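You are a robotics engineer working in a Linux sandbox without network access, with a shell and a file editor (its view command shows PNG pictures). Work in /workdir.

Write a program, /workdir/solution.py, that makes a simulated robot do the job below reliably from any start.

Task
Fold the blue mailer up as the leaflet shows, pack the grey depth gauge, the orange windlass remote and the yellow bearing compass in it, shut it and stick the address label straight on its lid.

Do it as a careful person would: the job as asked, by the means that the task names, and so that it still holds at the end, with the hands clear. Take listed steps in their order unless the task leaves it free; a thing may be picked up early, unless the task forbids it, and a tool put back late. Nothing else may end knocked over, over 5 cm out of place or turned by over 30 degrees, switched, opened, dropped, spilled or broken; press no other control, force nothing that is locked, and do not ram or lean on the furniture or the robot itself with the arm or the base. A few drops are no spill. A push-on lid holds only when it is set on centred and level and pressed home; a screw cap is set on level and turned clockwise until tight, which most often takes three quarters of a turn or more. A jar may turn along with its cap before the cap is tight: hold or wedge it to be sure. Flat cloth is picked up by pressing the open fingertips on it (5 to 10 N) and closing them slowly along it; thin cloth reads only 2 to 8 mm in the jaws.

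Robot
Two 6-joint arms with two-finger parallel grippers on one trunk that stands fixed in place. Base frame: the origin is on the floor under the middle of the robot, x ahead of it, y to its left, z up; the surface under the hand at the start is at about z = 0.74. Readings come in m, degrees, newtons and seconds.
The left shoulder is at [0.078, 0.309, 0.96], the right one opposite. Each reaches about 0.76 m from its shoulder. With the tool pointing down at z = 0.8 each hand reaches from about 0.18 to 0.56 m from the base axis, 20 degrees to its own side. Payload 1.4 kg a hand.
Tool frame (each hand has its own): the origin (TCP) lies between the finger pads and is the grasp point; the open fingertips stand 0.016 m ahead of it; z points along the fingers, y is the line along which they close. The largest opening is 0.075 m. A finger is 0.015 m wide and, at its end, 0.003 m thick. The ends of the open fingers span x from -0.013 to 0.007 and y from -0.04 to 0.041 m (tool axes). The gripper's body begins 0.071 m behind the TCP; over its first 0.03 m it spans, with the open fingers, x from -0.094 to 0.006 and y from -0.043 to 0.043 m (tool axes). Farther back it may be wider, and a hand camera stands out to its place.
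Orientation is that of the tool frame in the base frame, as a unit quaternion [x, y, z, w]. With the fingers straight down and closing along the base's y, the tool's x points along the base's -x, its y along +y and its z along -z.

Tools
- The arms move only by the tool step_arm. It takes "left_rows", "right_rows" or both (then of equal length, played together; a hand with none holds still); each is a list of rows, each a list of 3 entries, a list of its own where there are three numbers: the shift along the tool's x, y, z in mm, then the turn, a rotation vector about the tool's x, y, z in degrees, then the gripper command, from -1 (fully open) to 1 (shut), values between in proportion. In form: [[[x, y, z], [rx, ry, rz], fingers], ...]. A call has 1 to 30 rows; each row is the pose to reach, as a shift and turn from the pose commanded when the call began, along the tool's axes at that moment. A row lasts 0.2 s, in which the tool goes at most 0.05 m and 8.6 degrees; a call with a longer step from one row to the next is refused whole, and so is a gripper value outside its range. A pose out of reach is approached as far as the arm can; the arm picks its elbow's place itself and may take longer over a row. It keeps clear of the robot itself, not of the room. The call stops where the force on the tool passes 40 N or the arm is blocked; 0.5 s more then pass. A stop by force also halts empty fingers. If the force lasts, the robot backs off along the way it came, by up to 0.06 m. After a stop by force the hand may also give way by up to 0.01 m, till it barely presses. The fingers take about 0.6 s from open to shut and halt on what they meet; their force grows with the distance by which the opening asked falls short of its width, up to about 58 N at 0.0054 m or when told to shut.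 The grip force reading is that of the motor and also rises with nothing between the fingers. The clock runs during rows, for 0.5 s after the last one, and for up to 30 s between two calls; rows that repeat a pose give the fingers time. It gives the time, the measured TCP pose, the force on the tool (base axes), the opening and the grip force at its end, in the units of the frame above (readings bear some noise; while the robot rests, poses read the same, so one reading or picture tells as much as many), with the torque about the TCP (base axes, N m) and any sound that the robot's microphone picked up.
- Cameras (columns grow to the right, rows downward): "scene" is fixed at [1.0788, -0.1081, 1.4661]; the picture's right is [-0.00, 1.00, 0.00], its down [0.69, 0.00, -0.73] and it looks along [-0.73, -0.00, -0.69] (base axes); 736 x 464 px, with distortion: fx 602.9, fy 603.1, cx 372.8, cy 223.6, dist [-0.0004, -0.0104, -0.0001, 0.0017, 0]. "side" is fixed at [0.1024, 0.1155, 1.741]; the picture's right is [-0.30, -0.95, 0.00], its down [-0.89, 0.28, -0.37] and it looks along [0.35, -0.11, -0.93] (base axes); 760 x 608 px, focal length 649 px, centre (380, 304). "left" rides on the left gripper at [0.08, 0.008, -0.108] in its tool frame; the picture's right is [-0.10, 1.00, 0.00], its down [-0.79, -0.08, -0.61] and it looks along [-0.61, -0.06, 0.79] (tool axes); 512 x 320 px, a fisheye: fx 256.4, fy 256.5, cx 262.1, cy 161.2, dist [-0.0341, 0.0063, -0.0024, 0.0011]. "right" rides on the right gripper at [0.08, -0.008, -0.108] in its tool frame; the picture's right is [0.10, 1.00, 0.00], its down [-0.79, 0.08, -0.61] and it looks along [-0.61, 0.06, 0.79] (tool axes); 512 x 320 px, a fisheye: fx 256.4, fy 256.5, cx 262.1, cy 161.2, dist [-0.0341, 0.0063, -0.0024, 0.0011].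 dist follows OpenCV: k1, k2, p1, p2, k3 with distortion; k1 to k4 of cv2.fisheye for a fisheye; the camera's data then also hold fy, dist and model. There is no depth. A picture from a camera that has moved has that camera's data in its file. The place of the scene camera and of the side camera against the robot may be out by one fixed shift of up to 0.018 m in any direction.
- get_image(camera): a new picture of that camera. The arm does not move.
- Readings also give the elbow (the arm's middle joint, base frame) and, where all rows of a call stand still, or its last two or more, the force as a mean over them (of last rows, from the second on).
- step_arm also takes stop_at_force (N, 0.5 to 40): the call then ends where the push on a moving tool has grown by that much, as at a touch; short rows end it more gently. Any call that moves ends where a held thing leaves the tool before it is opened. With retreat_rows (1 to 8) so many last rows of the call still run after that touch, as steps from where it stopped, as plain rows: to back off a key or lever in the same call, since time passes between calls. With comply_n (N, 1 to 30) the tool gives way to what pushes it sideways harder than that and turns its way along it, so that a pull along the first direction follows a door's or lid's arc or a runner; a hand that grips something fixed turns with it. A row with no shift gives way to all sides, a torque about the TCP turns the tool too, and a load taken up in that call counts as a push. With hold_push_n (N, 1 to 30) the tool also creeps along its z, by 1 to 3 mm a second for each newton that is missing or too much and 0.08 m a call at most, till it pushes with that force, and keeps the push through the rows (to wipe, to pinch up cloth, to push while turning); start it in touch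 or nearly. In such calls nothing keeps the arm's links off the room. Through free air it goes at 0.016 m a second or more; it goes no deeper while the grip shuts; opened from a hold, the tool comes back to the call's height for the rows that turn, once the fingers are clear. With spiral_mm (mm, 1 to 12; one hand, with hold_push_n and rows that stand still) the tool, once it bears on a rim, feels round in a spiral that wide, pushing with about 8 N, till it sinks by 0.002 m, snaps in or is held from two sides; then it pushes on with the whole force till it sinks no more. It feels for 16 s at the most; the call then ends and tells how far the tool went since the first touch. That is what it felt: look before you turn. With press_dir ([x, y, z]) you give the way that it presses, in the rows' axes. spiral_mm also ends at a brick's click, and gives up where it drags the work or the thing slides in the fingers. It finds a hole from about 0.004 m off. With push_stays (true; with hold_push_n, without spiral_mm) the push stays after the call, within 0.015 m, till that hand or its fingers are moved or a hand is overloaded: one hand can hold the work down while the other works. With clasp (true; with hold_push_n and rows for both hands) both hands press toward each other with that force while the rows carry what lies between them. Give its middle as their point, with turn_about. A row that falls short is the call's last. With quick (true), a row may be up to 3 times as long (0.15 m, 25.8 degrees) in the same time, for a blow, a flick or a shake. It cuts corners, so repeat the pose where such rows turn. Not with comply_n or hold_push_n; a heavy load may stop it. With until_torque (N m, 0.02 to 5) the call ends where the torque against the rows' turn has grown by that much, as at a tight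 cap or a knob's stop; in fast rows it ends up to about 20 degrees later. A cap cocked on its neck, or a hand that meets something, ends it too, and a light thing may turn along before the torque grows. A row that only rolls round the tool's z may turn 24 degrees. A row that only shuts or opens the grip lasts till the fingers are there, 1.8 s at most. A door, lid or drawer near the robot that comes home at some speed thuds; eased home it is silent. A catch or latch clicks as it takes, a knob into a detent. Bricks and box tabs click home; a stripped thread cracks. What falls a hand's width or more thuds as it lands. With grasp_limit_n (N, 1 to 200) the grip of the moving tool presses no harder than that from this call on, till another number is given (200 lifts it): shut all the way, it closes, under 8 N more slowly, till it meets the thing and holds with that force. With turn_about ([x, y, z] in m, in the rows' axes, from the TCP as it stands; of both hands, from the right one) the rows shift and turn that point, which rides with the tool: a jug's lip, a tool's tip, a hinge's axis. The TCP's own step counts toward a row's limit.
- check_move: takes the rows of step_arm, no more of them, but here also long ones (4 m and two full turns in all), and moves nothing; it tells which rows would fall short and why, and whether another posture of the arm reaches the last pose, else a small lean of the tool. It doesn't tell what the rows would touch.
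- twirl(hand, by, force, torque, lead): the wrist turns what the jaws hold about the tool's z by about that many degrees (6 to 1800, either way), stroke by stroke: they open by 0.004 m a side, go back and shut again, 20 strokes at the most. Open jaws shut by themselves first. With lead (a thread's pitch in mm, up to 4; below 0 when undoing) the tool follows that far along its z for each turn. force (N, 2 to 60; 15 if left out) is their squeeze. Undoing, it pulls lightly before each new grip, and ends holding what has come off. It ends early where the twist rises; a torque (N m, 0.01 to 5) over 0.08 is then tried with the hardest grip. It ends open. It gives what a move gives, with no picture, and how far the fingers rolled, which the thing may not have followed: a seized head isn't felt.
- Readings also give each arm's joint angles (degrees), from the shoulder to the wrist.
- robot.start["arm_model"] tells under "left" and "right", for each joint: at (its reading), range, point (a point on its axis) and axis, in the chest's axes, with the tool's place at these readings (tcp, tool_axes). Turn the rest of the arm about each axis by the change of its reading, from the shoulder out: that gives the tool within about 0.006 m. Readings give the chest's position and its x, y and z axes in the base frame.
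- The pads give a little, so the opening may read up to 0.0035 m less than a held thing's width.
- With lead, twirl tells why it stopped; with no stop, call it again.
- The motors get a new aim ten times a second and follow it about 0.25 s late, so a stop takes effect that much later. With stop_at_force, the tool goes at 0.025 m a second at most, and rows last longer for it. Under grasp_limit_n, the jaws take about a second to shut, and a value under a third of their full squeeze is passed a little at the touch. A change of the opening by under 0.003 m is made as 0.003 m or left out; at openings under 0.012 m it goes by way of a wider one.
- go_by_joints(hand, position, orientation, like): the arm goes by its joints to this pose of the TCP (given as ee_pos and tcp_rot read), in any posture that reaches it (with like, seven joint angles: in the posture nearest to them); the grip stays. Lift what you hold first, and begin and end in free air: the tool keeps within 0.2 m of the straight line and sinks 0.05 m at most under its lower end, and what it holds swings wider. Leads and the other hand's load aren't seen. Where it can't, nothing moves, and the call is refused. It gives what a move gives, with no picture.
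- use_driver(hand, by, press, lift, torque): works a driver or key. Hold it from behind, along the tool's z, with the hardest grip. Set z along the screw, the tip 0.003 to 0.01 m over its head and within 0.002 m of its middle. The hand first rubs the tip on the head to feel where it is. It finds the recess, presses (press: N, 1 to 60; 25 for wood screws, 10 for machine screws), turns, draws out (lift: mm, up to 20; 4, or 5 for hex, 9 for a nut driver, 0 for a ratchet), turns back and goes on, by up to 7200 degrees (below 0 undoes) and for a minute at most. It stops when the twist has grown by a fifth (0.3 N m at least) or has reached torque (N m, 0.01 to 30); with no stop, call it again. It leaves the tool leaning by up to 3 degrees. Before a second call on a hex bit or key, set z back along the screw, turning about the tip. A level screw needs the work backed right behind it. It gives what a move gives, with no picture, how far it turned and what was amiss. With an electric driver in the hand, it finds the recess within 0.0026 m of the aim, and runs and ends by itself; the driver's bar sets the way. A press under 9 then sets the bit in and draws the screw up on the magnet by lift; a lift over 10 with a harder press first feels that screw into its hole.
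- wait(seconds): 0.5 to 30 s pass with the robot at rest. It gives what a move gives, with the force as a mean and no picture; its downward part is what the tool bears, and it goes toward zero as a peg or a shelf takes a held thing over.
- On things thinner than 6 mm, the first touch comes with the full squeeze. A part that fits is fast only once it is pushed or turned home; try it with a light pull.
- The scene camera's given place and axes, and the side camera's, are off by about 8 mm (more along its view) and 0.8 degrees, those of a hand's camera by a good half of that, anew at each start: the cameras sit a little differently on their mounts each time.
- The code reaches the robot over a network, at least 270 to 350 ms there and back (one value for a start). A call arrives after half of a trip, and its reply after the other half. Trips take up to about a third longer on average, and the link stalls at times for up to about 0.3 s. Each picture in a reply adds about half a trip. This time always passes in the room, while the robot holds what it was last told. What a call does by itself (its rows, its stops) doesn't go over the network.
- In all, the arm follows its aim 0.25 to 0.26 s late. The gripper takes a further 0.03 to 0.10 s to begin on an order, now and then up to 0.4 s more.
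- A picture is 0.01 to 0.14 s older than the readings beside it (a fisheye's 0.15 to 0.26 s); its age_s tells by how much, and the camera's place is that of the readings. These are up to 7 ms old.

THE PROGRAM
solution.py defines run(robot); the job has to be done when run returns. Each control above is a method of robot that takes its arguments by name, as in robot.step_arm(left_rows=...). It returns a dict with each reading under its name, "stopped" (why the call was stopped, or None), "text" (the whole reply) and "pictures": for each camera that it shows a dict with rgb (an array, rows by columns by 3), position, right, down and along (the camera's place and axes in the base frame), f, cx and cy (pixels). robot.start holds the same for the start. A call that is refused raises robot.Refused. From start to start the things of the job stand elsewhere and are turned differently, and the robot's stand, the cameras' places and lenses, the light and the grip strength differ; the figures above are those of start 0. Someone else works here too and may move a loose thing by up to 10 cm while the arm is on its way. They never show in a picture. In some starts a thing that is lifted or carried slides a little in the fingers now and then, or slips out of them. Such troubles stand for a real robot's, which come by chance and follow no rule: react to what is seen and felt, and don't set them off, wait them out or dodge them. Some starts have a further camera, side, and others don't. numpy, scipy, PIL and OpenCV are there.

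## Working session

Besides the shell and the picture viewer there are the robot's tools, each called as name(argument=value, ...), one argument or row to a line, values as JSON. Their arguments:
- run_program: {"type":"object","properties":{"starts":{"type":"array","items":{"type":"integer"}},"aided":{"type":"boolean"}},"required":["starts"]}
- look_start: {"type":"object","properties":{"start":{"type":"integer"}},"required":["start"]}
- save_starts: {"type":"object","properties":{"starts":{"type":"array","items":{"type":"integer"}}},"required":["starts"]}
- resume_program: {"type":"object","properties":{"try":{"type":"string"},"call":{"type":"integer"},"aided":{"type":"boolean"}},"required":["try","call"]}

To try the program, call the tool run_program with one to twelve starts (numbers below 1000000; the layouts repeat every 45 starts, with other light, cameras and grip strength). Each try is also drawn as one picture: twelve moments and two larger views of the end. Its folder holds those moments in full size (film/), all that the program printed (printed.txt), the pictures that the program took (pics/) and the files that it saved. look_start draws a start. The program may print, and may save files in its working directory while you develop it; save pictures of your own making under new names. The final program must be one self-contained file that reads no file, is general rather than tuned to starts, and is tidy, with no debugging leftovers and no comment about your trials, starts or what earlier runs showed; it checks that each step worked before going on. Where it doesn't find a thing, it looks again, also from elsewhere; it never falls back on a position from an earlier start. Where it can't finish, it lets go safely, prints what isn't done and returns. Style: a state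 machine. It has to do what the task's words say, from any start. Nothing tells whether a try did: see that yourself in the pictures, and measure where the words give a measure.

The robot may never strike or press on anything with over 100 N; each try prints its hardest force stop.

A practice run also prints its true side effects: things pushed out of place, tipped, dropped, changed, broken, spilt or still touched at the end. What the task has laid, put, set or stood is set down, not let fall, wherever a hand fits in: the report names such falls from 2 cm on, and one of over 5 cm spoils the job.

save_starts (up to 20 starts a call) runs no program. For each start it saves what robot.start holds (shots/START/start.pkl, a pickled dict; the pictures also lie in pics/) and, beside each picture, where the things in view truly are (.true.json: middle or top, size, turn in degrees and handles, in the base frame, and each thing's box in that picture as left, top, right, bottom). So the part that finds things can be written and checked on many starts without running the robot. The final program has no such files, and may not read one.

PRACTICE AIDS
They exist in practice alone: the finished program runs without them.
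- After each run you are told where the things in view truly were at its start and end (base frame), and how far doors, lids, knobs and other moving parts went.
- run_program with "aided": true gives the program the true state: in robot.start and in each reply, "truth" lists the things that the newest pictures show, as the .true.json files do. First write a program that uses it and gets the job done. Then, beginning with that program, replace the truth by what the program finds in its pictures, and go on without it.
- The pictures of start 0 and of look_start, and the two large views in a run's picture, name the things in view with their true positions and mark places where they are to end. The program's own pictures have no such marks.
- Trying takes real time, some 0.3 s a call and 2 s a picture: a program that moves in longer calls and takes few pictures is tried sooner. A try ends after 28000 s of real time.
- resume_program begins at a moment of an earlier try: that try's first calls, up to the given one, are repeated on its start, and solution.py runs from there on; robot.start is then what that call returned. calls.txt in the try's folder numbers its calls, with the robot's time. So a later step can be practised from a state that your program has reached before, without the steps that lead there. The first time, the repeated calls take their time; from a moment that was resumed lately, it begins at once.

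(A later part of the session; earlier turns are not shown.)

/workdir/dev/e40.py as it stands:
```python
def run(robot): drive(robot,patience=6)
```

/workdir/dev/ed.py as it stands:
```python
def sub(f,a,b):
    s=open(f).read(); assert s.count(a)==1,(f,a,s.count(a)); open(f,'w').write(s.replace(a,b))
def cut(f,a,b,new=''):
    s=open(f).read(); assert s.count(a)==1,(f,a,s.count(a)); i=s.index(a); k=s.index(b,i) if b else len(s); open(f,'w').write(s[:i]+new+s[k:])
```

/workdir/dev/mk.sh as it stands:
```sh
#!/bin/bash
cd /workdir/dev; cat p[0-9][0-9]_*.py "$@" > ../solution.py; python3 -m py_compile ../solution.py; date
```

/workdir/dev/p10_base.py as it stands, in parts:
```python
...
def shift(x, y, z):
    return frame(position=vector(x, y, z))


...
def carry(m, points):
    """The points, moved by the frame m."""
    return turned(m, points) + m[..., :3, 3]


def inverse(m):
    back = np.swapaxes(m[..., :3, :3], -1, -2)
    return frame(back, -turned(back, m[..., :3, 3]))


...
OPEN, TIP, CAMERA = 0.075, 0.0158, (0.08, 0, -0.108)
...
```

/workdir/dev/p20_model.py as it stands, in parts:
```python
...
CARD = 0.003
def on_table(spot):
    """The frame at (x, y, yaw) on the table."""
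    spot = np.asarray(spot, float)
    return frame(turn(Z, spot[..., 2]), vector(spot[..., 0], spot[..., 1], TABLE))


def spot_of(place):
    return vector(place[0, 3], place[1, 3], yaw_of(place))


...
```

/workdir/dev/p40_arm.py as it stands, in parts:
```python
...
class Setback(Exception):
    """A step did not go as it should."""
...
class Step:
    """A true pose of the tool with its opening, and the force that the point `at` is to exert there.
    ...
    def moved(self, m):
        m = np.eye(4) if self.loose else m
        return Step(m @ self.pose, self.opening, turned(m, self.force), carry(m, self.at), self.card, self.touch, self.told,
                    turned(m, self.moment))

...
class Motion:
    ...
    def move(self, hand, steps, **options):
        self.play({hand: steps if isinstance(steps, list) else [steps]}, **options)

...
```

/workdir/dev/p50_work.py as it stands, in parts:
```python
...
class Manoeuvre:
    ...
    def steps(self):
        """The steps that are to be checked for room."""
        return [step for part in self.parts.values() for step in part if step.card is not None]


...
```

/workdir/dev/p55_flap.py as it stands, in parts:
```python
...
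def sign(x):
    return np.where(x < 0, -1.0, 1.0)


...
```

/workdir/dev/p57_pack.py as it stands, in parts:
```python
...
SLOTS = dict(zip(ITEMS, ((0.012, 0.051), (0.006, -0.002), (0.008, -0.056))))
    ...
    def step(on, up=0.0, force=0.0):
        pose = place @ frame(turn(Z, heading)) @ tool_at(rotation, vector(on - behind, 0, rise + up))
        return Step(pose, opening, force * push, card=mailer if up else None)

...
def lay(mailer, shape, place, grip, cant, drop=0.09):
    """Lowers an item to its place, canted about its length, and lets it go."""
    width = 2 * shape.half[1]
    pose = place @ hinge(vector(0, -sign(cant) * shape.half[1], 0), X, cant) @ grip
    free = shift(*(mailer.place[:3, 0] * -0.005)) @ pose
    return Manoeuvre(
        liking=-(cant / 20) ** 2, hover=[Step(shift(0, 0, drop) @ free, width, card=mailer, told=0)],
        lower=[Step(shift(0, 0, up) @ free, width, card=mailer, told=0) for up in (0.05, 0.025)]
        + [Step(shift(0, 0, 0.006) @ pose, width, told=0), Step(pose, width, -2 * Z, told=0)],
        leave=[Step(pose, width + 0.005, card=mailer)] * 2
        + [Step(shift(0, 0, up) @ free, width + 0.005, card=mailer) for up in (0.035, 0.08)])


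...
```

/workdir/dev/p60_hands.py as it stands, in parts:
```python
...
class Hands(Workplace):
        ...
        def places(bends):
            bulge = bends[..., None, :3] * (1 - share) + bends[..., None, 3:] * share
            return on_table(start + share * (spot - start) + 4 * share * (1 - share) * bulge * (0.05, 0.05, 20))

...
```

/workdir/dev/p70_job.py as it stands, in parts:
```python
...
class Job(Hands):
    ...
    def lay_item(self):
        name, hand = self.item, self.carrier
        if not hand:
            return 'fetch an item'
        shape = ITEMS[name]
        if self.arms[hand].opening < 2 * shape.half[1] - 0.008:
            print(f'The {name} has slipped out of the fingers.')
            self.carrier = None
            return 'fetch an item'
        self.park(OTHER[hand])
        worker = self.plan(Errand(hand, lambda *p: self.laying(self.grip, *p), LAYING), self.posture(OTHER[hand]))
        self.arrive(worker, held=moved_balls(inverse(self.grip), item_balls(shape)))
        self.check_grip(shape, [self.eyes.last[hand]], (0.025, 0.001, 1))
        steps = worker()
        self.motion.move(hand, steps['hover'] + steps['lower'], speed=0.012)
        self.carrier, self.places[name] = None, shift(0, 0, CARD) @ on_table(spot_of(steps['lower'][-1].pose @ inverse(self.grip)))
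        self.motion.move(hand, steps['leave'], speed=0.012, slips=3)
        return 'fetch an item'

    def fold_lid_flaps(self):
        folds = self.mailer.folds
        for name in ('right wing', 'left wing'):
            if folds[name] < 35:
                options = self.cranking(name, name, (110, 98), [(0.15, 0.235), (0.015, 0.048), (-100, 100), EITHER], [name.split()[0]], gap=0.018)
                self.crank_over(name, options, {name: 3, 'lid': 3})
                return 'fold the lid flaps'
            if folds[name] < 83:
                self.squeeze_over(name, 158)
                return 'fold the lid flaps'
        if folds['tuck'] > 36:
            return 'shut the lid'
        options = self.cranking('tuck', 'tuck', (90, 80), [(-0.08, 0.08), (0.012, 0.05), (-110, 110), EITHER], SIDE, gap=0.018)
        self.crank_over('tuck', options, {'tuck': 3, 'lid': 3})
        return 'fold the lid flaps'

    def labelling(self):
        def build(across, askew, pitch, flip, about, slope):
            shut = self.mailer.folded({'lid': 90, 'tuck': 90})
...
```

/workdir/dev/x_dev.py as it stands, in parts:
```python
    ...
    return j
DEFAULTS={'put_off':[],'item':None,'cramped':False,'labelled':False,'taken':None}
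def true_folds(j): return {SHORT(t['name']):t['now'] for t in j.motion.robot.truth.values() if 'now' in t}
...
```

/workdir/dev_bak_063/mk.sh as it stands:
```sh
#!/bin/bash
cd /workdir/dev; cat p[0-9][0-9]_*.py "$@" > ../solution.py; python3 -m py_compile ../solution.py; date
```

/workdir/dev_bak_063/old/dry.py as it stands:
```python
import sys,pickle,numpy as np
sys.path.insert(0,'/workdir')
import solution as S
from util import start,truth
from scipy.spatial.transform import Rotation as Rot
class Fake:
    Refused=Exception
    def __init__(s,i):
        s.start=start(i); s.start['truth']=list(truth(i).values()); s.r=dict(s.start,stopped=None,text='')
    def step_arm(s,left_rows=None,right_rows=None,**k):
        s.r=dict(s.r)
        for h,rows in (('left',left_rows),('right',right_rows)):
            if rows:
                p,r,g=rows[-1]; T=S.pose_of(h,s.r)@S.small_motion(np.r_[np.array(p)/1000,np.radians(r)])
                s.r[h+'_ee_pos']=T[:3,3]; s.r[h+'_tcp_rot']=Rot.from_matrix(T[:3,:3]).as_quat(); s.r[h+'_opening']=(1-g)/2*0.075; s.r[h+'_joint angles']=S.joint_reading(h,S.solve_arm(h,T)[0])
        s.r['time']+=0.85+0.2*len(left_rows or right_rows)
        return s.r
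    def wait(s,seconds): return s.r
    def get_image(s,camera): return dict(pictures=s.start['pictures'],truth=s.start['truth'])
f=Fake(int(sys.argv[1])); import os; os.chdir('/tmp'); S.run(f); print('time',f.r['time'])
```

```bash
cd /workdir/dev; python3 - <<'EOF'
from ed import *
J,H,K='p70_job.py','p60_hands.py','p57_pack.py'
sub(K,"""for up in (0.05, 0.025)]
        + [Step(shift(0, 0, 0.006) @ pose""","""for up in (0.05, 0.025)],
        land=[Step(shift(0, 0, 0.006) @ pose""")
cut(J,"""        steps = worker()
        self.motion.move(hand, steps['hover'] + steps['lower'], speed=0.012)""","    def fold_lid_flaps","""        steps = worker()
        self.motion.move(hand, steps['hover'] + steps['lower'][:-1], speed=0.012)
        aside = self.feel_for_floor(hand, steps, np.sign(SLOTS[name][1]) * self.mailer.place[:3, 1])
        laid = aside @ steps['land'][-1].pose @ inverse(self.grip)
        self.carrier, self.places[name] = None, shift(0, 0, CARD) @ on_table(spot_of(laid))
        self.motion.move(hand, [step.moved(aside) for step in steps['leave']], speed=0.012, slips=3)
        return 'fetch an item'

    def feel_for_floor(self, hand, steps, sideways):
        \"\"\"Sets an item down, a little to one side if it or a finger lands on its neighbour; gives that shift.\"\"\"
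        arm, above = self.arms[hand], []
        for way in (0, 0.0045, -0.0045, 0.009, -0.009):
            aside = shift(*way * sideways)
            above = above[-1:] + [steps['lower'][-1].moved(aside)]
            self.motion.move(hand, above, speed=0.008)
            self.motion.move(hand, [step.moved(aside) for step in steps['land']], speed=0.004)
            short = carry(arm.pose, (0, 0, TIP))[2] - carry(arm.meant, (0, 0, TIP))[2]
            if short < 0.008:
                break
        if short > 0.03:
            raise Setback(f'the {self.item} does not go in')
        return aside

""")
EOF
grep -n "'lower'\]" p70_job.py; sed -n 395,440p p70_job.py | grep -n speed
```

```text
349:        self.motion.move(hand, steps['hover'] + steps['lower'][:-1], speed=0.012)
361:            above = above[-1:] + [steps['lower'][-1].moved(aside)]
489:        self.motion.move('right', steps['lower'], speed=0.006)
19:        self.motion.move(hand, steps['enter'], speed=0.012, grasp_limit_n=200)
20:        self.motion.move(hand, steps['tip'], speed=0.008)
22:        self.motion.follow({hand: steps['lead']}, 0.003, speed=0.005, slips=3)
24:        self.motion.move(hand, steps['press'], speed=0.006, rate=3, slips=3)
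26:        self.motion.move(hand, steps['leave'], speed=0.01)
44:        self.motion.move(worker.hand, steps['press'], speed=0.006)
46:        self.motion.move(worker.hand, steps['leave'], speed=0.01)
```

```bash
cd /workdir/dev; export OMP_NUM_THREADS=1 OPENBLAS_NUM_THREADS=1; sed -i "s/'cramped':False/'cramped':0/" x_dev.py; timeout 560 python3 dry.py "[33,13,27,25,28,29,30,32]" 'done' x
```

```text
33 done calls 176 slides 0 cpu 113 []
13 done calls 176 slides 0 cpu 89 []
27 done calls 183 slides 1 cpu 98 []
25 done calls 170 slides 0 cpu 80 []
28 done calls 171 slides 1 cpu 92 []
29 done calls 170 slides 1 cpu 88 []
30 done calls 178 slides 0 cpu 70 []
32 done calls 180 slides 0 cpu 80 []
```

```bash
cd /workdir/dev; ./mk.sh x_dev.py e40.py; mkdir -p ../keep; cp ../solution.py ../keep/dev075.py
```

```text
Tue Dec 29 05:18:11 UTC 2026
```

run_program(
  starts=[28,29,30,32,34,35,37,38,39,41,42,43],
  aided=true,
)

```text
start 28: the program ran to its end; ended at 1998 s after 947 calls; force stops 0; side effects: none; picture: runs/075_start28/film.png
truly, at the start (base frame, m): blue mailer middle [0.305, -0.174, 0.741], turned -70.0 degrees; grey depth gauge middle [0.575, 0.184, 0.758], turned -92.0 degrees; blue mailer inside top [0.308, -0.173, 0.743], turned -70.0 degrees; orange windlass remote middle [0.485, 0.183, 0.758], turned -85.0 degrees; yellow bearing compass middle [0.4, 0.182, 0.758], turned -89.0 degrees; address label middle [0.479, -0.398, 0.815], turned -106.0 degrees; blue mailer back wall middle [0.394, -0.143, 0.741], turned to -0.0 degrees (shut 90.0, open 0.0); blue mailer right back ear middle [0.435, -0.263, 0.741], turned to 0.0 degrees (shut 90.0, open 0.0); blue mailer right outer wall middle [0.35, -0.304, 0.741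], turned to 0.0 degrees (shut 90.0, open 0.0); blue mailer front wall middle [0.215, -0.206, 0.741], turned to 0.0 degrees (shut 90.0, open 0.0); blue mailer lid middle [0.482, -0.111, 0.741], turned to -0.0 degrees (shut 90.0, open 0.0); blue mailer left back ear middle [0.35, -0.023, 0.741], turned to 0.0 degrees (shut 90.0, open 0.0); blue mailer left outer wall middle [0.259, -0.045, 0.741], turned to 0.0 degrees (shut 90.0, open 0.0); blue mailer right wall top middle [0.363, -0.338, 0.741], turned to 0.0 degrees (shut 90.0, open 0.0); blue mailer right lid wing middle [0.522, -0.222, 0.741], turned to 0.0 degrees (shut 90.0, open 0.0); blue mailer right front ear middle [0.259, -0.326, 0.741], turned to -0.0 degrees (shut 90.0, open 0.0)
truly, at the end (base frame, m): blue mailer middle [0.358, -0.07, 0.741], turned -97.0 degrees; grey depth gauge middle [0.364, -0.018, 0.752], turned -13.0 degrees; blue mailer inside top [0.362, -0.071, 0.743], turned -97.0 degrees; orange windlass remote middle [0.356, -0.068, 0.752], turned -8.0 degrees; yellow bearing compass middle [0.355, -0.128, 0.752], turned -114.0 degrees; address label middle [0.358, -0.093, 0.808], turned -97.0 degrees; blue mailer right wall top middle [0.347, -0.17, 0.809], turned to 80.6 degrees (shut 90.0, open 0.0); blue mailer right outer wall middle [0.347, -0.173, 0.775], turned to 89.7 degrees (shut 90.0, open 0.0); blue mailer right front ear middle [0.313, -0.166, 0.774], turned to 89.6 degrees (shut 90.0, open 0.0); blue mailer right inner wall middle [0.347, -0.166, 0.777], turned to 98.7 degrees (shut 90.0, open 0.0); blue mailer right lid wing middle [0.349, -0.16, 0.781], turned to 93.7 degrees (shut 90.0, open 0.0); blue mailer right back ear middle [0.38, -0.173, 0.773], turned to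 89.6 degrees (shut 90.0, open 0.0); label feeder middle [0.516, -0.409, 0.777], turned -106.0 degrees; teal crew t-shirt middle [0.572, 0.406, 0.774], its own corners (two of the hem, then the upper outer ends) [[0.538, 0.295, 0.751], [0.629, 0.401, 0.746], [0.615, 0.414, 0.758], [0.498, 0.367, 0.745]], the middle of its top edge [0.601, 0.469, 0.749], 19% lying open; instrument board middle [0.49, 0.183, 0.744], turned -89.0 degrees; blue mailer lid middle [0.359, -0.07, 0.806], turned to 91.1 degrees (shut 90.0, open 0.0)
truly, parts that move: blue mailer back wall turns from 90 (shut) to 0 (open) degrees: -0 at the start, -0.4 to 91.1 on the way, 91.1 at the end; blue mailer right back ear turns from 90 (shut) to 0 (open) degrees: 0 at the start, 0 to 147.3 on the way, 89.6 at the end; blue mailer right outer wall turns from 90 (shut) to 0 (open) degrees: 0 at the start, -0.1 to 90.4 on the way, 89.7 at the end; blue mailer front wall turns from 90 (shut) to 0 (open) degrees: 0 at the start, 0 to 145 on the way, 89.2 at the end; blue mailer lid turns from 90 (shut) to 0 (open) degrees: -0 at the start, -1.5 to 91.2 on the way, 91.1 at the end; blue mailer left back ear turns from 90 (shut) to 0 (open) degrees: 0 at the start, 0 to 149.8 on the way, 89.6 at the end; blue mailer left outer wall turns from 90 (shut) to 0 (open) degrees: 0 at the start, 0 to 90.4 on the way, 89.6 at the end; blue mailer right wall top turns from 90 (shut) to 0 (open) degrees: 0 at the start, -0.1 to 99.6 on the way, 80.6 at the end
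END done 947 t1998 cpu255 lid=91 Rtop=81 Rwing=94 Linner=95 Ltop=85 Rinner=99

start 29: the program ran to its end; ended at 2195 s after 999 calls; force stops 0; side effects: none; picture: runs/075_start29/film.png
truly, at the start (base frame, m): blue mailer middle [0.333, -0.167, 0.741], turned -61.0 degrees; grey depth gauge middle [0.568, 0.165, 0.758], turned -97.0 degrees; blue mailer inside top [0.336, -0.165, 0.743], turned -61.0 degrees; orange windlass remote middle [0.478, 0.172, 0.758], turned -90.0 degrees; yellow bearing compass middle [0.394, 0.178, 0.758], turned -94.0 degrees; address label middle [0.499, -0.469, 0.815], turned -101.0 degrees; blue mailer front wall middle [0.25, -0.213, 0.741], turned to 0.0 degrees (shut 90.0, open 0.0); blue mailer right outer wall middle [0.4, -0.286, 0.741], turned to 0.0 degrees (shut 90.0, open 0.0); blue mailer back wall middle [0.416, -0.12, 0.741], turned to -0.0 degrees (shut 90.0, open 0.0); blue mailer right front ear middle [0.313, -0.324, 0.741], turned to -0.0 degrees (shut 90.0, open 0.0); blue mailer right wall top middle [0.418, -0.318, 0.741], turned to 0.0 degrees (shut 90.0, open 0.0); blue mailer right back ear middle [0.477, -0.232, 0.741], turned to 0.0 degrees (shut 90.0, open 0.0); blue mailer left outer wall middle [0.265, -0.048, 0.741], turned to 0.0 degrees (shut 90.0, open 0.0); blue mailer right inner wall middle [0.436, -0.35, 0.741], turned to 0.0 degrees (shut 90.0, open 0.0); blue mailer left front ear middle [0.188, -0.102, 0.741], turned to -0.0 degrees (shut 90.0, open 0.0); blue mailer left back ear middle [0.352, -0.01, 0.741], turned to 0.0 degrees (shut 90.0, open 0.0)
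truly, at the end (base frame, m): address label middle [0.367, -0.053, 0.808], turned -89.0 degrees; blue mailer right wall top middle [0.369, -0.134, 0.809], turned to 80.6 degrees (shut 90.0, open 0.0); blue mailer right outer wall middle [0.369, -0.138, 0.775], turned to 89.7 degrees (shut 90.0, open 0.0); blue mailer right inner wall middle [0.369, -0.131, 0.777], turned to 98.7 degrees (shut 90.0, open 0.0); label feeder middle [0.537, -0.476, 0.777], turned -101.0 degrees; teal crew t-shirt middle [0.572, 0.406, 0.774], its own corners (two of the hem, then the upper outer ends) [[0.538, 0.295, 0.751], [0.629, 0.401, 0.746], [0.615, 0.414, 0.758], [0.498, 0.367, 0.745]], the middle of its top edge [0.601, 0.469, 0.749], 19% lying open; blue mailer left wall top middle [0.367, 0.066, 0.809], turned to 86.0 degrees (shut 90.0, open 0.0); instrument board middle [0.483, 0.171, 0.744], turned -94.0 degrees; white washing basket middle [0.58, 0.398, 0.77], turned 0.0 degrees; blue mailer left outer wall middle [0.367, 0.069, 0.775], turned to 89.6 degrees (shut 90.0, open 0.0); blue mailer left inner wall middle [0.367, 0.062, 0.776], turned to 93.4 degrees (shut 90.0, open 0.0); blue mailer left lid wing middle [0.367, 0.058, 0.781], turned to 90.5 degrees (shut 90.0, open 0.0); blue mailer lid middle [0.368, -0.034, 0.806], turned to 91.1 degrees (shut 90.0, open 0.0); blue mailer front wall middle [0.306, -0.035, 0.775], turned to 89.2 degrees (shut 90.0, open 0.0); blue mailer tuck flap middle [0.309, -0.035, 0.774], turned to 88.6 degrees (shut 90.0, open 0.0); blue mailer back wall middle [0.429, -0.033, 0.775], turned to 91.1 degrees (shut 90.0, open 0.0)
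truly, parts that move: blue mailer front wall turns from 90 (shut) to 0 (open) degrees: 0 at the start, 0 to 146.5 on the way, 89.2 at the end; blue mailer right outer wall turns from 90 (shut) to 0 (open) degrees: 0 at the start, 0 to 90.4 on the way, 89.7 at the end; blue mailer back wall turns from 90 (shut) to 0 (open) degrees: -0 at the start, -0 to 91.1 on the way, 91.1 at the end; blue mailer right front ear turns from 90 (shut) to 0 (open) degrees: -0 at the start, -27.9 to 146.5 on the way, 89.6 at the end; blue mailer right wall top turns from 90 (shut) to 0 (open) degrees: 0 at the start, -0.5 to 99.5 on the way, 80.6 at the end; blue mailer right back ear turns from 90 (shut) to 0 (open) degrees: 0 at the start, 0 to 145.9 on the way, 89.6 at the end; blue mailer left outer wall turns from 90 (shut) to 0 (open) degrees: 0 at the start, 0 to 90.4 on the way, 89.6 at the end; blue mailer right inner wall turns from 90 (shut) to 0 (open) degrees: 0 at the start, 0 to 108 on the way, 98.7 at the end
END done 999 t2194 cpu280 Rtop=81 Rinner=99 Ltop=86 Linner=93 lid=91

start 30: the program ran to its end; ended at 2039 s after 983 calls; force stops 0; side effects: none; picture: runs/075_start30/film.png
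truly, at the start (base frame, m): blue mailer middle [0.405, -0.191, 0.741], turned -84.0 degrees; grey depth gauge middle [0.624, 0.174, 0.758], turned -95.0 degrees; blue mailer inside top [0.409, -0.191, 0.743], turned -84.0 degrees; orange windlass remote middle [0.534, 0.178, 0.758], turned -88.0 degrees; yellow bearing compass middle [0.449, 0.181, 0.758], turned -92.0 degrees; address label middle [0.516, -0.5, 0.815], turned -57.0 degrees; blue mailer front wall middle [0.311, -0.201, 0.741], turned to 0.0 degrees (shut 90.0, open 0.0); blue mailer right front ear middle [0.325, -0.327, 0.741], turned to -0.0 degrees (shut 90.0, open 0.0); blue mailer right outer wall middle [0.419, -0.328, 0.741], turned to 0.0 degrees (shut 90.0, open 0.0); blue mailer left front ear middle [0.299, -0.074, 0.741], turned to -0.0 degrees (shut 90.0, open 0.0); blue mailer right wall top middle [0.422, -0.364, 0.741], turned to 0.0 degrees (shut 90.0, open 0.0); blue mailer back wall middle [0.5, -0.182, 0.741], turned to -0.0 degrees (shut 90.0, open 0.0); blue mailer left outer wall middle [0.392, -0.055, 0.741], turned to 0.0 degrees (shut 90.0, open 0.0); blue mailer right inner wall middle [0.426, -0.4, 0.741], turned to 0.0 degrees (shut 90.0, open 0.0); blue mailer right back ear middle [0.511, -0.309, 0.741], turned to 0.0 degrees (shut 90.0, open 0.0); blue mailer left wall top middle [0.388, -0.018, 0.741], turned to 0.0 degrees (shut 90.0, open 0.0)
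truly, at the end (base frame, m): blue mailer middle [0.358, -0.036, 0.741], turned -90.0 degrees; grey depth gauge middle [0.363, 0.019, 0.752], turned -1.0 degrees; blue mailer inside top [0.362, -0.036, 0.743], turned -90.0 degrees; orange windlass remote middle [0.364, -0.046, 0.752], turned 2.0 degrees; yellow bearing compass middle [0.361, -0.095, 0.752], turned -116.0 degrees; address label middle [0.353, -0.055, 0.808], turned -91.0 degrees; blue mailer right wall top middle [0.357, -0.136, 0.809], turned to 80.2 degrees (shut 90.0, open 0.0); blue mailer right outer wall middle [0.357, -0.139, 0.775], turned to 89.7 degrees (shut 90.0, open 0.0); blue mailer right front ear middle [0.323, -0.136, 0.774], turned to 89.6 degrees (shut 90.0, open 0.0); blue mailer right inner wall middle [0.357, -0.132, 0.777], turned to 99.1 degrees (shut 90.0, open 0.0); blue mailer right lid wing middle [0.358, -0.127, 0.781], turned to 91.8 degrees (shut 90.0, open 0.0); blue mailer right back ear middle [0.391, -0.136, 0.773], turned to 89.6 degrees (shut 90.0, open 0.0); label feeder middle [0.547, -0.479, 0.777], turned -57.0 degrees; blue mailer left wall top middle [0.358, 0.065, 0.809], turned to 84.4 degrees (shut 90.0, open 0.0); blue mailer left outer wall middle [0.358, 0.068, 0.775], turned to 89.6 degrees (shut 90.0, open 0.0); blue mailer left front ear middle [0.324, 0.065, 0.774], turned to 89.5 degrees (shut 90.0, open 0.0)
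truly, parts that move: blue mailer front wall turns from 90 (shut) to 0 (open) degrees: 0 at the start, 0 to 147.6 on the way, 89.3 at the end; blue mailer right front ear turns from 90 (shut) to 0 (open) degrees: -0 at the start, -30 to 146.6 on the way, 89.6 at the end; blue mailer right outer wall turns from 90 (shut) to 0 (open) degrees: 0 at the start, -0.1 to 90.4 on the way, 89.7 at the end; blue mailer left front ear turns from 90 (shut) to 0 (open) degrees: -0 at the start, -30 to 146.9 on the way, 89.5 at the end; blue mailer right wall top turns from 90 (shut) to 0 (open) degrees: 0 at the start, -0.7 to 99.5 on the way, 80.2 at the end; blue mailer back wall turns from 90 (shut) to 0 (open) degrees: -0 at the start, -0 to 91.1 on the way, 91.1 at the end; blue mailer left outer wall turns from 90 (shut) to 0 (open) degrees: 0 at the start, -0.1 to 90.4 on the way, 89.6 at the end; blue mailer right inner wall turns from 90 (shut) to 0 (open) degrees: 0 at the start, 0 to 108.8 on the way, 99.1 at the end
END done 983 t2039 cpu275 Rtop=80 Rinner=99 Ltop=84 Linner=95 Rwing=92 lid=91 tuck=88

start 32: the program ran to its end; ended at 1984 s after 939 calls; force stops 0; side effects: none; picture: runs/075_start32/film.png
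truly, at the start (base frame, m): blue mailer middle [0.368, -0.047, 0.741], turned -82.0 degrees; grey depth gauge middle [0.629, 0.28, 0.758], turned -95.0 degrees; blue mailer inside top [0.372, -0.047, 0.743], turned -82.0 degrees; orange windlass remote middle [0.54, 0.284, 0.758], turned -88.0 degrees; yellow bearing compass middle [0.455, 0.288, 0.758], turned -92.0 degrees; address label middle [0.516, -0.354, 0.815], turned -93.0 degrees; blue mailer front wall middle [0.274, -0.06, 0.741], turned to 0.0 degrees (shut 90.0, open 0.0); blue mailer right front ear middle [0.292, -0.186, 0.741], turned to -0.0 degrees (shut 90.0, open 0.0); blue mailer right outer wall middle [0.386, -0.183, 0.741], turned to 0.0 degrees (shut 90.0, open 0.0); blue mailer left front ear middle [0.258, 0.067, 0.741], turned to -0.0 degrees (shut 90.0, open 0.0); blue mailer right wall top middle [0.391, -0.22, 0.741], turned to 0.0 degrees (shut 90.0, open 0.0); blue mailer left outer wall middle [0.35, 0.088, 0.741], turned to 0.0 degrees (shut 90.0, open 0.0); blue mailer back wall middle [0.462, -0.035, 0.741], turned to -0.0 degrees (shut 90.0, open 0.0); blue mailer right inner wall middle [0.396, -0.256, 0.741], turned to 0.0 degrees (shut 90.0, open 0.0); blue mailer right back ear middle [0.478, -0.161, 0.741], turned to 0.0 degrees (shut 90.0, open 0.0); blue mailer left wall top middle [0.345, 0.125, 0.741], turned to 0.0 degrees (shut 90.0, open 0.0)
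truly, at the end (base frame, m): address label middle [0.362, -0.039, 0.808], turned -107.0 degrees; blue mailer right wall top middle [0.338, -0.113, 0.809], turned to 82.0 degrees (shut 90.0, open 0.0); label feeder middle [0.554, -0.356, 0.777], turned -93.0 degrees; blue mailer right outer wall middle [0.337, -0.116, 0.775], turned to 89.6 degrees (shut 90.0, open 0.0); blue mailer right inner wall middle [0.339, -0.109, 0.776], turned to 97.3 degrees (shut 90.0, open 0.0); blue mailer right lid wing middle [0.342, -0.105, 0.781], turned to 91.4 degrees (shut 90.0, open 0.0); instrument board middle [0.545, 0.284, 0.744], turned -92.0 degrees; blue mailer left wall top middle [0.396, 0.079, 0.809], turned to 81.4 degrees (shut 90.0, open 0.0); blue mailer left outer wall middle [0.397, 0.082, 0.775], turned to 89.7 degrees (shut 90.0, open 0.0); blue mailer left inner wall middle [0.395, 0.075, 0.777], turned to 97.9 degrees (shut 90.0, open 0.0); blue mailer left lid wing middle [0.394, 0.071, 0.781], turned to 89.1 degrees (shut 90.0, open 0.0); blue mailer lid middle [0.367, -0.017, 0.806], turned to 91.1 degrees (shut 90.0, open 0.0); blue mailer back wall middle [0.425, -0.034, 0.775], turned to 91.1 degrees (shut 90.0, open 0.0); teal crew t-shirt middle [0.622, 0.506, 0.774], its own corners (two of the hem, then the upper outer ends) [[0.588, 0.395, 0.751], [0.679, 0.501, 0.746], [0.665, 0.514, 0.758], [0.548, 0.467, 0.745]], the middle of its top edge [0.651, 0.569, 0.749], 19% lying open; white washing basket middle [0.63, 0.498, 0.77], turned 0.0 degrees; blue mailer front wall middle [0.308, 0.001, 0.775], turned to 89.2 degrees (shut 90.0, open 0.0)
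truly, parts that move: blue mailer front wall turns from 90 (shut) to 0 (open) degrees: 0 at the start, 0 to 143.7 on the way, 89.2 at the end; blue mailer right front ear turns from 90 (shut) to 0 (open) degrees: -0 at the start, -20.3 to 146.4 on the way, 89.6 at the end; blue mailer right outer wall turns from 90 (shut) to 0 (open) degrees: 0 at the start, -0.1 to 90.4 on the way, 89.6 at the end; blue mailer left front ear turns from 90 (shut) to 0 (open) degrees: -0 at the start, -20.3 to 147.2 on the way, 89.6 at the end; blue mailer right wall top turns from 90 (shut) to 0 (open) degrees: 0 at the start, -0.6 to 99 on the way, 82 at the end; blue mailer left outer wall turns from 90 (shut) to 0 (open) degrees: 0 at the start, 0 to 90.4 on the way, 89.7 at the end; blue mailer back wall turns from 90 (shut) to 0 (open) degrees: -0 at the start, -0 to 91.1 on the way, 91.1 at the end; blue mailer right inner wall turns from 90 (shut) to 0 (open) degrees: 0 at the start, 0 to 106.9 on the way, 97.3 at the end
END done 939 t1984 cpu228 Rtop=82 Rinner=97 Ltop=81 Linner=98 lid=91

start 34: the program ran to its end; ended at 2140 s after 1014 calls; force stops 0; side effects: none; picture: runs/075_start34/film.png
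truly, at the start (base frame, m): blue mailer middle [0.314, -0.214, 0.741], turned -95.0 degrees; grey depth gauge middle [0.497, 0.129, 0.758], turned -94.0 degrees; blue mailer inside top [0.318, -0.215, 0.743], turned -95.0 degrees; orange windlass remote middle [0.407, 0.13, 0.758], turned -87.0 degrees; yellow bearing compass middle [0.322, 0.131, 0.758], turned -91.0 degrees; address label middle [0.479, -0.496, 0.815], turned -114.0 degrees; blue mailer right outer wall middle [0.303, -0.351, 0.741], turned to 0.0 degrees (shut 90.0, open 0.0); blue mailer front wall middle [0.219, -0.207, 0.741], turned to 0.0 degrees (shut 90.0, open 0.0); blue mailer right front ear middle [0.21, -0.334, 0.741], turned to -0.0 degrees (shut 90.0, open 0.0); blue mailer right wall top middle [0.3, -0.388, 0.741], turned to 0.0 degrees (shut 90.0, open 0.0); blue mailer right back ear middle [0.397, -0.349, 0.741], turned to 0.0 degrees (shut 90.0, open 0.0); blue mailer back wall middle [0.409, -0.222, 0.741], turned to -0.0 degrees (shut 90.0, open 0.0); blue mailer right inner wall middle [0.297, -0.424, 0.741], turned to 0.0 degrees (shut 90.0, open 0.0); blue mailer left outer wall middle [0.325, -0.078, 0.741], turned to 0.0 degrees (shut 90.0, open 0.0); blue mailer left front ear middle [0.231, -0.08, 0.741], turned to -0.0 degrees (shut 90.0, open 0.0); blue mailer right lid wing middle [0.493, -0.346, 0.741], turned to 0.0 degrees (shut 90.0, open 0.0)
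truly, at the end (base frame, m): blue mailer middle [0.359, -0.089, 0.741], turned -95.0 degrees; address label middle [0.354, -0.11, 0.808], turned -95.0 degrees; blue mailer right wall top middle [0.351, -0.189, 0.809], turned to 80.4 degrees (shut 90.0, open 0.0); blue mailer right outer wall middle [0.351, -0.192, 0.775], turned to 89.7 degrees (shut 90.0, open 0.0); blue mailer right inner wall middle [0.351, -0.185, 0.777], turned to 98.9 degrees (shut 90.0, open 0.0); blue mailer right lid wing middle [0.352, -0.18, 0.781], turned to 92.3 degrees (shut 90.0, open 0.0); label feeder middle [0.513, -0.511, 0.777], turned -114.0 degrees; blue mailer lid middle [0.359, -0.089, 0.806], turned to 91.2 degrees (shut 90.0, open 0.0); teal crew t-shirt middle [0.572, 0.356, 0.774], its own corners (two of the hem, then the upper outer ends) [[0.538, 0.245, 0.751], [0.629, 0.351, 0.746], [0.615, 0.364, 0.758], [0.498, 0.317, 0.745]], the middle of its top edge [0.601, 0.419, 0.749], 19% lying open; instrument board middle [0.412, 0.13, 0.744], turned -91.0 degrees; white washing basket middle [0.58, 0.348, 0.77], turned 0.0 degrees; blue mailer front wall middle [0.297, -0.084, 0.775], turned to 89.3 degrees (shut 90.0, open 0.0); blue mailer tuck flap middle [0.3, -0.084, 0.774], turned to 88.5 degrees (shut 90.0, open 0.0); blue mailer back wall middle [0.42, -0.094, 0.775], turned to 91.0 degrees (shut 90.0, open 0.0); blue mailer left wall top middle [0.367, 0.011, 0.809], turned to 81.8 degrees (shut 90.0, open 0.0); blue mailer left outer wall middle [0.367, 0.014, 0.775], turned to 89.6 degrees (shut 90.0, open 0.0)
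truly, parts that move: blue mailer right outer wall turns from 90 (shut) to 0 (open) degrees: 0 at the start, 0 to 90.4 on the way, 89.7 at the end; blue mailer front wall turns from 90 (shut) to 0 (open) degrees: 0 at the start, 0 to 147 on the way, 89.3 at the end; blue mailer right front ear turns from 90 (shut) to 0 (open) degrees: -0 at the start, -27.9 to 145.9 on the way, 89.6 at the end; blue mailer right wall top turns from 90 (shut) to 0 (open) degrees: 0 at the start, -0.5 to 99.3 on the way, 80.4 at the end; blue mailer right back ear turns from 90 (shut) to 0 (open) degrees: 0 at the start, 0 to 145.9 on the way, 89.6 at the end; blue mailer back wall turns from 90 (shut) to 0 (open) degrees: -0 at the start, -0 to 91.1 on the way, 91 at the end; blue mailer right inner wall turns from 90 (shut) to 0 (open) degrees: 0 at the start, 0 to 108.8 on the way, 98.9 at the end; blue mailer left outer wall turns from 90 (shut) to 0 (open) degrees: 0 at the start, 0 to 90.4 on the way, 89.6 at the end
END done 1014 t2140 cpu329 Rtop=80 Rinner=99 Rwing=92 Ltop=82 Linner=98 Lwing=92 lid=91 tuck=88

start 35: the program ran to its end; ended at 2062 s after 941 calls; force stops 1, the hardest at 40 N; side effects: none; picture: runs/075_start35/film.png
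truly, at the start (base frame, m): blue mailer middle [0.275, -0.2, 0.741], turned -100.0 degrees; grey depth gauge middle [0.421, 0.185, 0.758], turned 85.0 degrees; blue mailer inside top [0.279, -0.201, 0.743], turned -100.0 degrees; orange windlass remote middle [0.511, 0.182, 0.758], turned 92.0 degrees; yellow bearing compass middle [0.596, 0.179, 0.758], turned 88.0 degrees; address label middle [0.425, -0.476, 0.815], turned -79.0 degrees; blue mailer back wall middle [0.369, -0.216, 0.741], turned to -0.0 degrees (shut 90.0, open 0.0); blue mailer right back ear middle [0.346, -0.342, 0.741], turned to 0.0 degrees (shut 90.0, open 0.0); blue mailer lid middle [0.461, -0.232, 0.741], turned to -0.0 degrees (shut 90.0, open 0.0); blue mailer right lid wing middle [0.442, -0.347, 0.741], turned to 0.0 degrees (shut 90.0, open 0.0); blue mailer right outer wall middle [0.252, -0.336, 0.741], turned to 0.0 degrees (shut 90.0, open 0.0); blue mailer left back ear middle [0.389, -0.09, 0.741], turned to 0.0 degrees (shut 90.0, open 0.0); blue mailer right wall top middle [0.246, -0.372, 0.741], turned to 0.0 degrees (shut 90.0, open 0.0); blue mailer left lid wing middle [0.481, -0.117, 0.741], turned to 0.0 degrees (shut 90.0, open 0.0); blue mailer tuck flap middle [0.549, -0.247, 0.741], turned to -0.0 degrees (shut 90.0, open 0.0); blue mailer front wall middle [0.182, -0.185, 0.741], turned to 0.0 degrees (shut 90.0, open 0.0)
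truly, at the end (base frame, m): blue mailer middle [0.345, -0.083, 0.741], turned -91.0 degrees; grey depth gauge middle [0.35, -0.028, 0.752], turned 175.0 degrees; blue mailer inside top [0.349, -0.083, 0.743], turned -91.0 degrees; orange windlass remote middle [0.342, -0.081, 0.752], turned 180.0 degrees; yellow bearing compass middle [0.349, -0.14, 0.752], turned 35.0 degrees; address label middle [0.342, -0.101, 0.808], turned -91.0 degrees; blue mailer right wall top middle [0.343, -0.184, 0.809], turned to 80.4 degrees (shut 90.0, open 0.0); blue mailer right outer wall middle [0.343, -0.187, 0.775], turned to 89.7 degrees (shut 90.0, open 0.0); blue mailer right front ear middle [0.309, -0.183, 0.774], turned to 89.6 degrees (shut 90.0, open 0.0); blue mailer right inner wall middle [0.344, -0.18, 0.777], turned to 98.9 degrees (shut 90.0, open 0.0); blue mailer right lid wing middle [0.344, -0.174, 0.781], turned to 92.2 degrees (shut 90.0, open 0.0); blue mailer right back ear middle [0.377, -0.184, 0.773], turned to 89.6 degrees (shut 90.0, open 0.0); label feeder middle [0.462, -0.468, 0.777], turned -79.0 degrees; teal crew t-shirt middle [0.522, 0.406, 0.774], its own corners (two of the hem, then the upper outer ends) [[0.488, 0.295, 0.751], [0.579, 0.401, 0.746], [0.565, 0.414, 0.758], [0.448, 0.367, 0.745]], the middle of its top edge [0.551, 0.469, 0.749], 19% lying open; white washing basket middle [0.53, 0.398, 0.77], turned 0.0 degrees; blue mailer lid middle [0.346, -0.083, 0.806], turned to 91.2 degrees (shut 90.0, open 0.0)
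truly, parts that move: blue mailer back wall turns from 90 (shut) to 0 (open) degrees: -0 at the start, -0.4 to 91.1 on the way, 91 at the end; blue mailer right back ear turns from 90 (shut) to 0 (open) degrees: 0 at the start, 0 to 149.1 on the way, 89.6 at the end; blue mailer lid turns from 90 (shut) to 0 (open) degrees: -0 at the start, -1.7 to 91.3 on the way, 91.2 at the end; blue mailer right lid wing turns from 90 (shut) to 0 (open) degrees: 0 at the start, -2 to 156.5 on the way, 92.2 at the end; blue mailer right outer wall turns from 90 (shut) to 0 (open) degrees: 0 at the start, -0.1 to 90.4 on the way, 89.7 at the end; blue mailer left back ear turns from 90 (shut) to 0 (open) degrees: 0 at the start, 0 to 146.7 on the way, 89.5 at the end; blue mailer right wall top turns from 90 (shut) to 0 (open) degrees: 0 at the start, -1 to 99.5 on the way, 80.4 at the end; blue mailer left lid wing turns from 90 (shut) to 0 (open) degrees: 0 at the start, 0 to 154.5 on the way, 89.1 at the end
END done 941 t2062 cpu293 lid=91 Rwing=92 Rtop=80 tuck=88 Linner=94 Ltop=85 Rinner=99
253 fold the front: stopped in row 9 (right hand): the force on the tool passed its limit

start 37: the program ran to its end; ended at 1915 s after 930 calls; force stops 0; side effects: none; picture: runs/075_start37/film.png
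truly, at the start (base frame, m): blue mailer middle [0.369, -0.046, 0.741], turned -74.0 degrees; grey depth gauge middle [0.605, 0.271, 0.758], turned -95.0 degrees; blue mailer inside top [0.373, -0.045, 0.743], turned -74.0 degrees; orange windlass remote middle [0.515, 0.273, 0.758], turned -88.0 degrees; yellow bearing compass middle [0.43, 0.276, 0.758], turned -92.0 degrees; address label middle [0.545, -0.328, 0.815], turned -64.0 degrees; blue mailer front wall middle [0.278, -0.073, 0.741], turned to 0.0 degrees (shut 90.0, open 0.0); blue mailer right front ear middle [0.315, -0.195, 0.741], turned to -0.0 degrees (shut 90.0, open 0.0); blue mailer right outer wall middle [0.407, -0.178, 0.741], turned to 0.0 degrees (shut 90.0, open 0.0); blue mailer right wall top middle [0.418, -0.213, 0.741], turned to 0.0 degrees (shut 90.0, open 0.0); blue mailer back wall middle [0.46, -0.02, 0.741], turned to -0.0 degrees (shut 90.0, open 0.0); blue mailer left front ear middle [0.243, 0.05, 0.741], turned to -0.0 degrees (shut 90.0, open 0.0); blue mailer right inner wall middle [0.428, -0.248, 0.741], turned to 0.0 degrees (shut 90.0, open 0.0); blue mailer right back ear middle [0.495, -0.142, 0.741], turned to 0.0 degrees (shut 90.0, open 0.0); blue mailer left outer wall middle [0.33, 0.085, 0.741], turned to 0.0 degrees (shut 90.0, open 0.0); blue mailer left wall top middle [0.32, 0.12, 0.741], turned to 0.0 degrees (shut 90.0, open 0.0)
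truly, at the end (base frame, m): blue mailer middle [0.365, 0.004, 0.741], turned -91.0 degrees; grey depth gauge middle [0.38, 0.057, 0.752], turned -175.0 degrees; blue mailer inside top [0.369, 0.003, 0.743], turned -91.0 degrees; orange windlass remote middle [0.369, 0.005, 0.752], turned -177.0 degrees; yellow bearing compass middle [0.371, -0.044, 0.752], turned -179.0 degrees; address label middle [0.362, -0.017, 0.808], turned -91.0 degrees; blue mailer left wall top middle [0.367, 0.104, 0.809], turned to 87.2 degrees (shut 90.0, open 0.0); blue mailer right wall top middle [0.363, -0.097, 0.809], turned to 82.1 degrees (shut 90.0, open 0.0); instrument board middle [0.52, 0.273, 0.744], turned -92.0 degrees; blue mailer left front ear middle [0.333, 0.104, 0.774], turned to 89.5 degrees (shut 90.0, open 0.0); blue mailer left outer wall middle [0.367, 0.107, 0.775], turned to 89.6 degrees (shut 90.0, open 0.0); blue mailer right outer wall middle [0.363, -0.1, 0.775], turned to 89.6 degrees (shut 90.0, open 0.0); blue mailer left inner wall middle [0.367, 0.1, 0.776], turned to 92.2 degrees (shut 90.0, open 0.0); blue mailer right front ear middle [0.328, -0.096, 0.774], turned to 89.6 degrees (shut 90.0, open 0.0); blue mailer left lid wing middle [0.368, 0.095, 0.781], turned to 91.8 degrees (shut 90.0, open 0.0); blue mailer right inner wall middle [0.363, -0.093, 0.776], turned to 97.2 degrees (shut 90.0, open 0.0)
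truly, parts that move: blue mailer front wall turns from 90 (shut) to 0 (open) degrees: 0 at the start, 0 to 144.3 on the way, 89.3 at the end; blue mailer right front ear turns from 90 (shut) to 0 (open) degrees: -0 at the start, -18.5 to 147.3 on the way, 89.6 at the end; blue mailer right outer wall turns from 90 (shut) to 0 (open) degrees: 0 at the start, 0 to 90.4 on the way, 89.6 at the end; blue mailer right wall top turns from 90 (shut) to 0 (open) degrees: 0 at the start, -0.5 to 99.5 on the way, 82.1 at the end; blue mailer back wall turns from 90 (shut) to 0 (open) degrees: -0 at the start, -0 to 91.1 on the way, 91.1 at the end; blue mailer left front ear turns from 90 (shut) to 0 (open) degrees: -0 at the start, -9.8 to 147 on the way, 89.5 at the end; blue mailer right inner wall turns from 90 (shut) to 0 (open) degrees: 0 at the start, 0 to 110.5 on the way, 97.2 at the end; blue mailer right back ear turns from 90 (shut) to 0 (open) degrees: 0 at the start, 0 to 148.6 on the way, 89.6 at the end
END done 930 t1915 cpu204 Rtop=82 Rinner=97 Ltop=87 Linner=92 Lwing=92 lid=91 tuck=88

start 38: the program ran to its end; ended at 2220 s after 1031 calls; force stops 0; side effects: none; picture: runs/075_start38/film.png
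truly, at the start (base frame, m): blue mailer middle [0.319, -0.132, 0.741], turned -71.0 degrees; grey depth gauge middle [0.573, 0.239, 0.758], turned -94.0 degrees; blue mailer inside top [0.322, -0.131, 0.743], turned -71.0 degrees; orange windlass remote middle [0.483, 0.239, 0.758], turned -87.0 degrees; yellow bearing compass middle [0.398, 0.24, 0.758], turned -91.0 degrees; address label middle [0.484, -0.394, 0.815], turned -95.0 degrees; blue mailer right outer wall middle [0.364, -0.261, 0.741], turned to 0.0 degrees (shut 90.0, open 0.0); blue mailer back wall middle [0.408, -0.1, 0.741], turned to -0.0 degrees (shut 90.0, open 0.0); blue mailer right back ear middle [0.449, -0.221, 0.741], turned to 0.0 degrees (shut 90.0, open 0.0); blue mailer right wall top middle [0.376, -0.296, 0.741], turned to 0.0 degrees (shut 90.0, open 0.0); blue mailer front wall middle [0.229, -0.163, 0.741], turned to 0.0 degrees (shut 90.0, open 0.0); blue mailer right front ear middle [0.273, -0.283, 0.741], turned to -0.0 degrees (shut 90.0, open 0.0); blue mailer right inner wall middle [0.389, -0.33, 0.741], turned to 0.0 degrees (shut 90.0, open 0.0); blue mailer right lid wing middle [0.536, -0.179, 0.741], turned to 0.0 degrees (shut 90.0, open 0.0); blue mailer lid middle [0.496, -0.069, 0.741], turned to -0.0 degrees (shut 90.0, open 0.0); blue mailer left outer wall middle [0.273, -0.003, 0.741], turned to 0.0 degrees (shut 90.0, open 0.0)
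truly, at the end (base frame, m): blue mailer middle [0.358, -0.011, 0.741], turned -91.0 degrees; grey depth gauge middle [0.377, 0.044, 0.752], turned -1.0 degrees; blue mailer inside top [0.362, -0.011, 0.743], turned -91.0 degrees; orange windlass remote middle [0.367, -0.018, 0.752], turned -2.0 degrees; yellow bearing compass middle [0.363, -0.067, 0.752], turned -148.0 degrees; address label middle [0.356, -0.032, 0.808], turned -91.0 degrees; label feeder middle [0.522, -0.398, 0.777], turned -95.0 degrees; blue mailer right wall top middle [0.357, -0.111, 0.809], turned to 81.0 degrees (shut 90.0, open 0.0); instrument board middle [0.488, 0.239, 0.744], turned -91.0 degrees; blue mailer left wall top middle [0.359, 0.09, 0.809], turned to 81.0 degrees (shut 90.0, open 0.0); blue mailer right outer wall middle [0.357, -0.114, 0.775], turned to 89.7 degrees (shut 90.0, open 0.0); blue mailer right front ear middle [0.322, -0.11, 0.774], turned to 89.6 degrees (shut 90.0, open 0.0); blue mailer right inner wall middle [0.357, -0.107, 0.777], turned to 98.3 degrees (shut 90.0, open 0.0); blue mailer right lid wing middle [0.357, -0.102, 0.781], turned to 92.1 degrees (shut 90.0, open 0.0); blue mailer left front ear middle [0.324, 0.09, 0.774], turned to 89.6 degrees (shut 90.0, open 0.0); blue mailer left outer wall middle [0.359, 0.093, 0.775], turned to 89.7 degrees (shut 90.0, open 0.0)
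truly, parts that move: blue mailer right outer wall turns from 90 (shut) to 0 (open) degrees: 0 at the start, -0.1 to 90.4 on the way, 89.7 at the end; blue mailer back wall turns from 90 (shut) to 0 (open) degrees: -0 at the start, -0 to 91.1 on the way, 91.1 at the end; blue mailer right back ear turns from 90 (shut) to 0 (open) degrees: 0 at the start, 0 to 148.3 on the way, 89.6 at the end; blue mailer right wall top turns from 90 (shut) to 0 (open) degrees: 0 at the start, -0.8 to 94.5 on the way, 81 at the end; blue mailer front wall turns from 90 (shut) to 0 (open) degrees: 0 at the start, 0 to 145.4 on the way, 89.2 at the end; blue mailer right front ear turns from 90 (shut) to 0 (open) degrees: -0 at the start, -24.8 to 146.1 on the way, 89.6 at the end; blue mailer right inner wall turns from 90 (shut) to 0 (open) degrees: 0 at the start, 0 to 111.4 on the way, 98.3 at the end; blue mailer right lid wing turns from 90 (shut) to 0 (open) degrees: 0 at the start, 0 to 154.7 on the way, 92.1 at the end
The grey depth gauge has slipped out of the fingers.
END done 1031 t2220 cpu335 Rtop=81 Rinner=98 Rwing=92 lid=91 Linner=98 Ltop=81
345 fold the front: the arm fell short of a pose
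356 fold the front: no free way for the right hand
659 lay the item: stopped in row 8 (left hand): the held thing left the tool; the comman
735 fetch an item: the grey depth gauge is not where it was

start 39: the program ran to its end; ended at 1086 s after 484 calls; force stops 0; side effects: ml box left inner is still touched; picture: runs/075_start39/film.png
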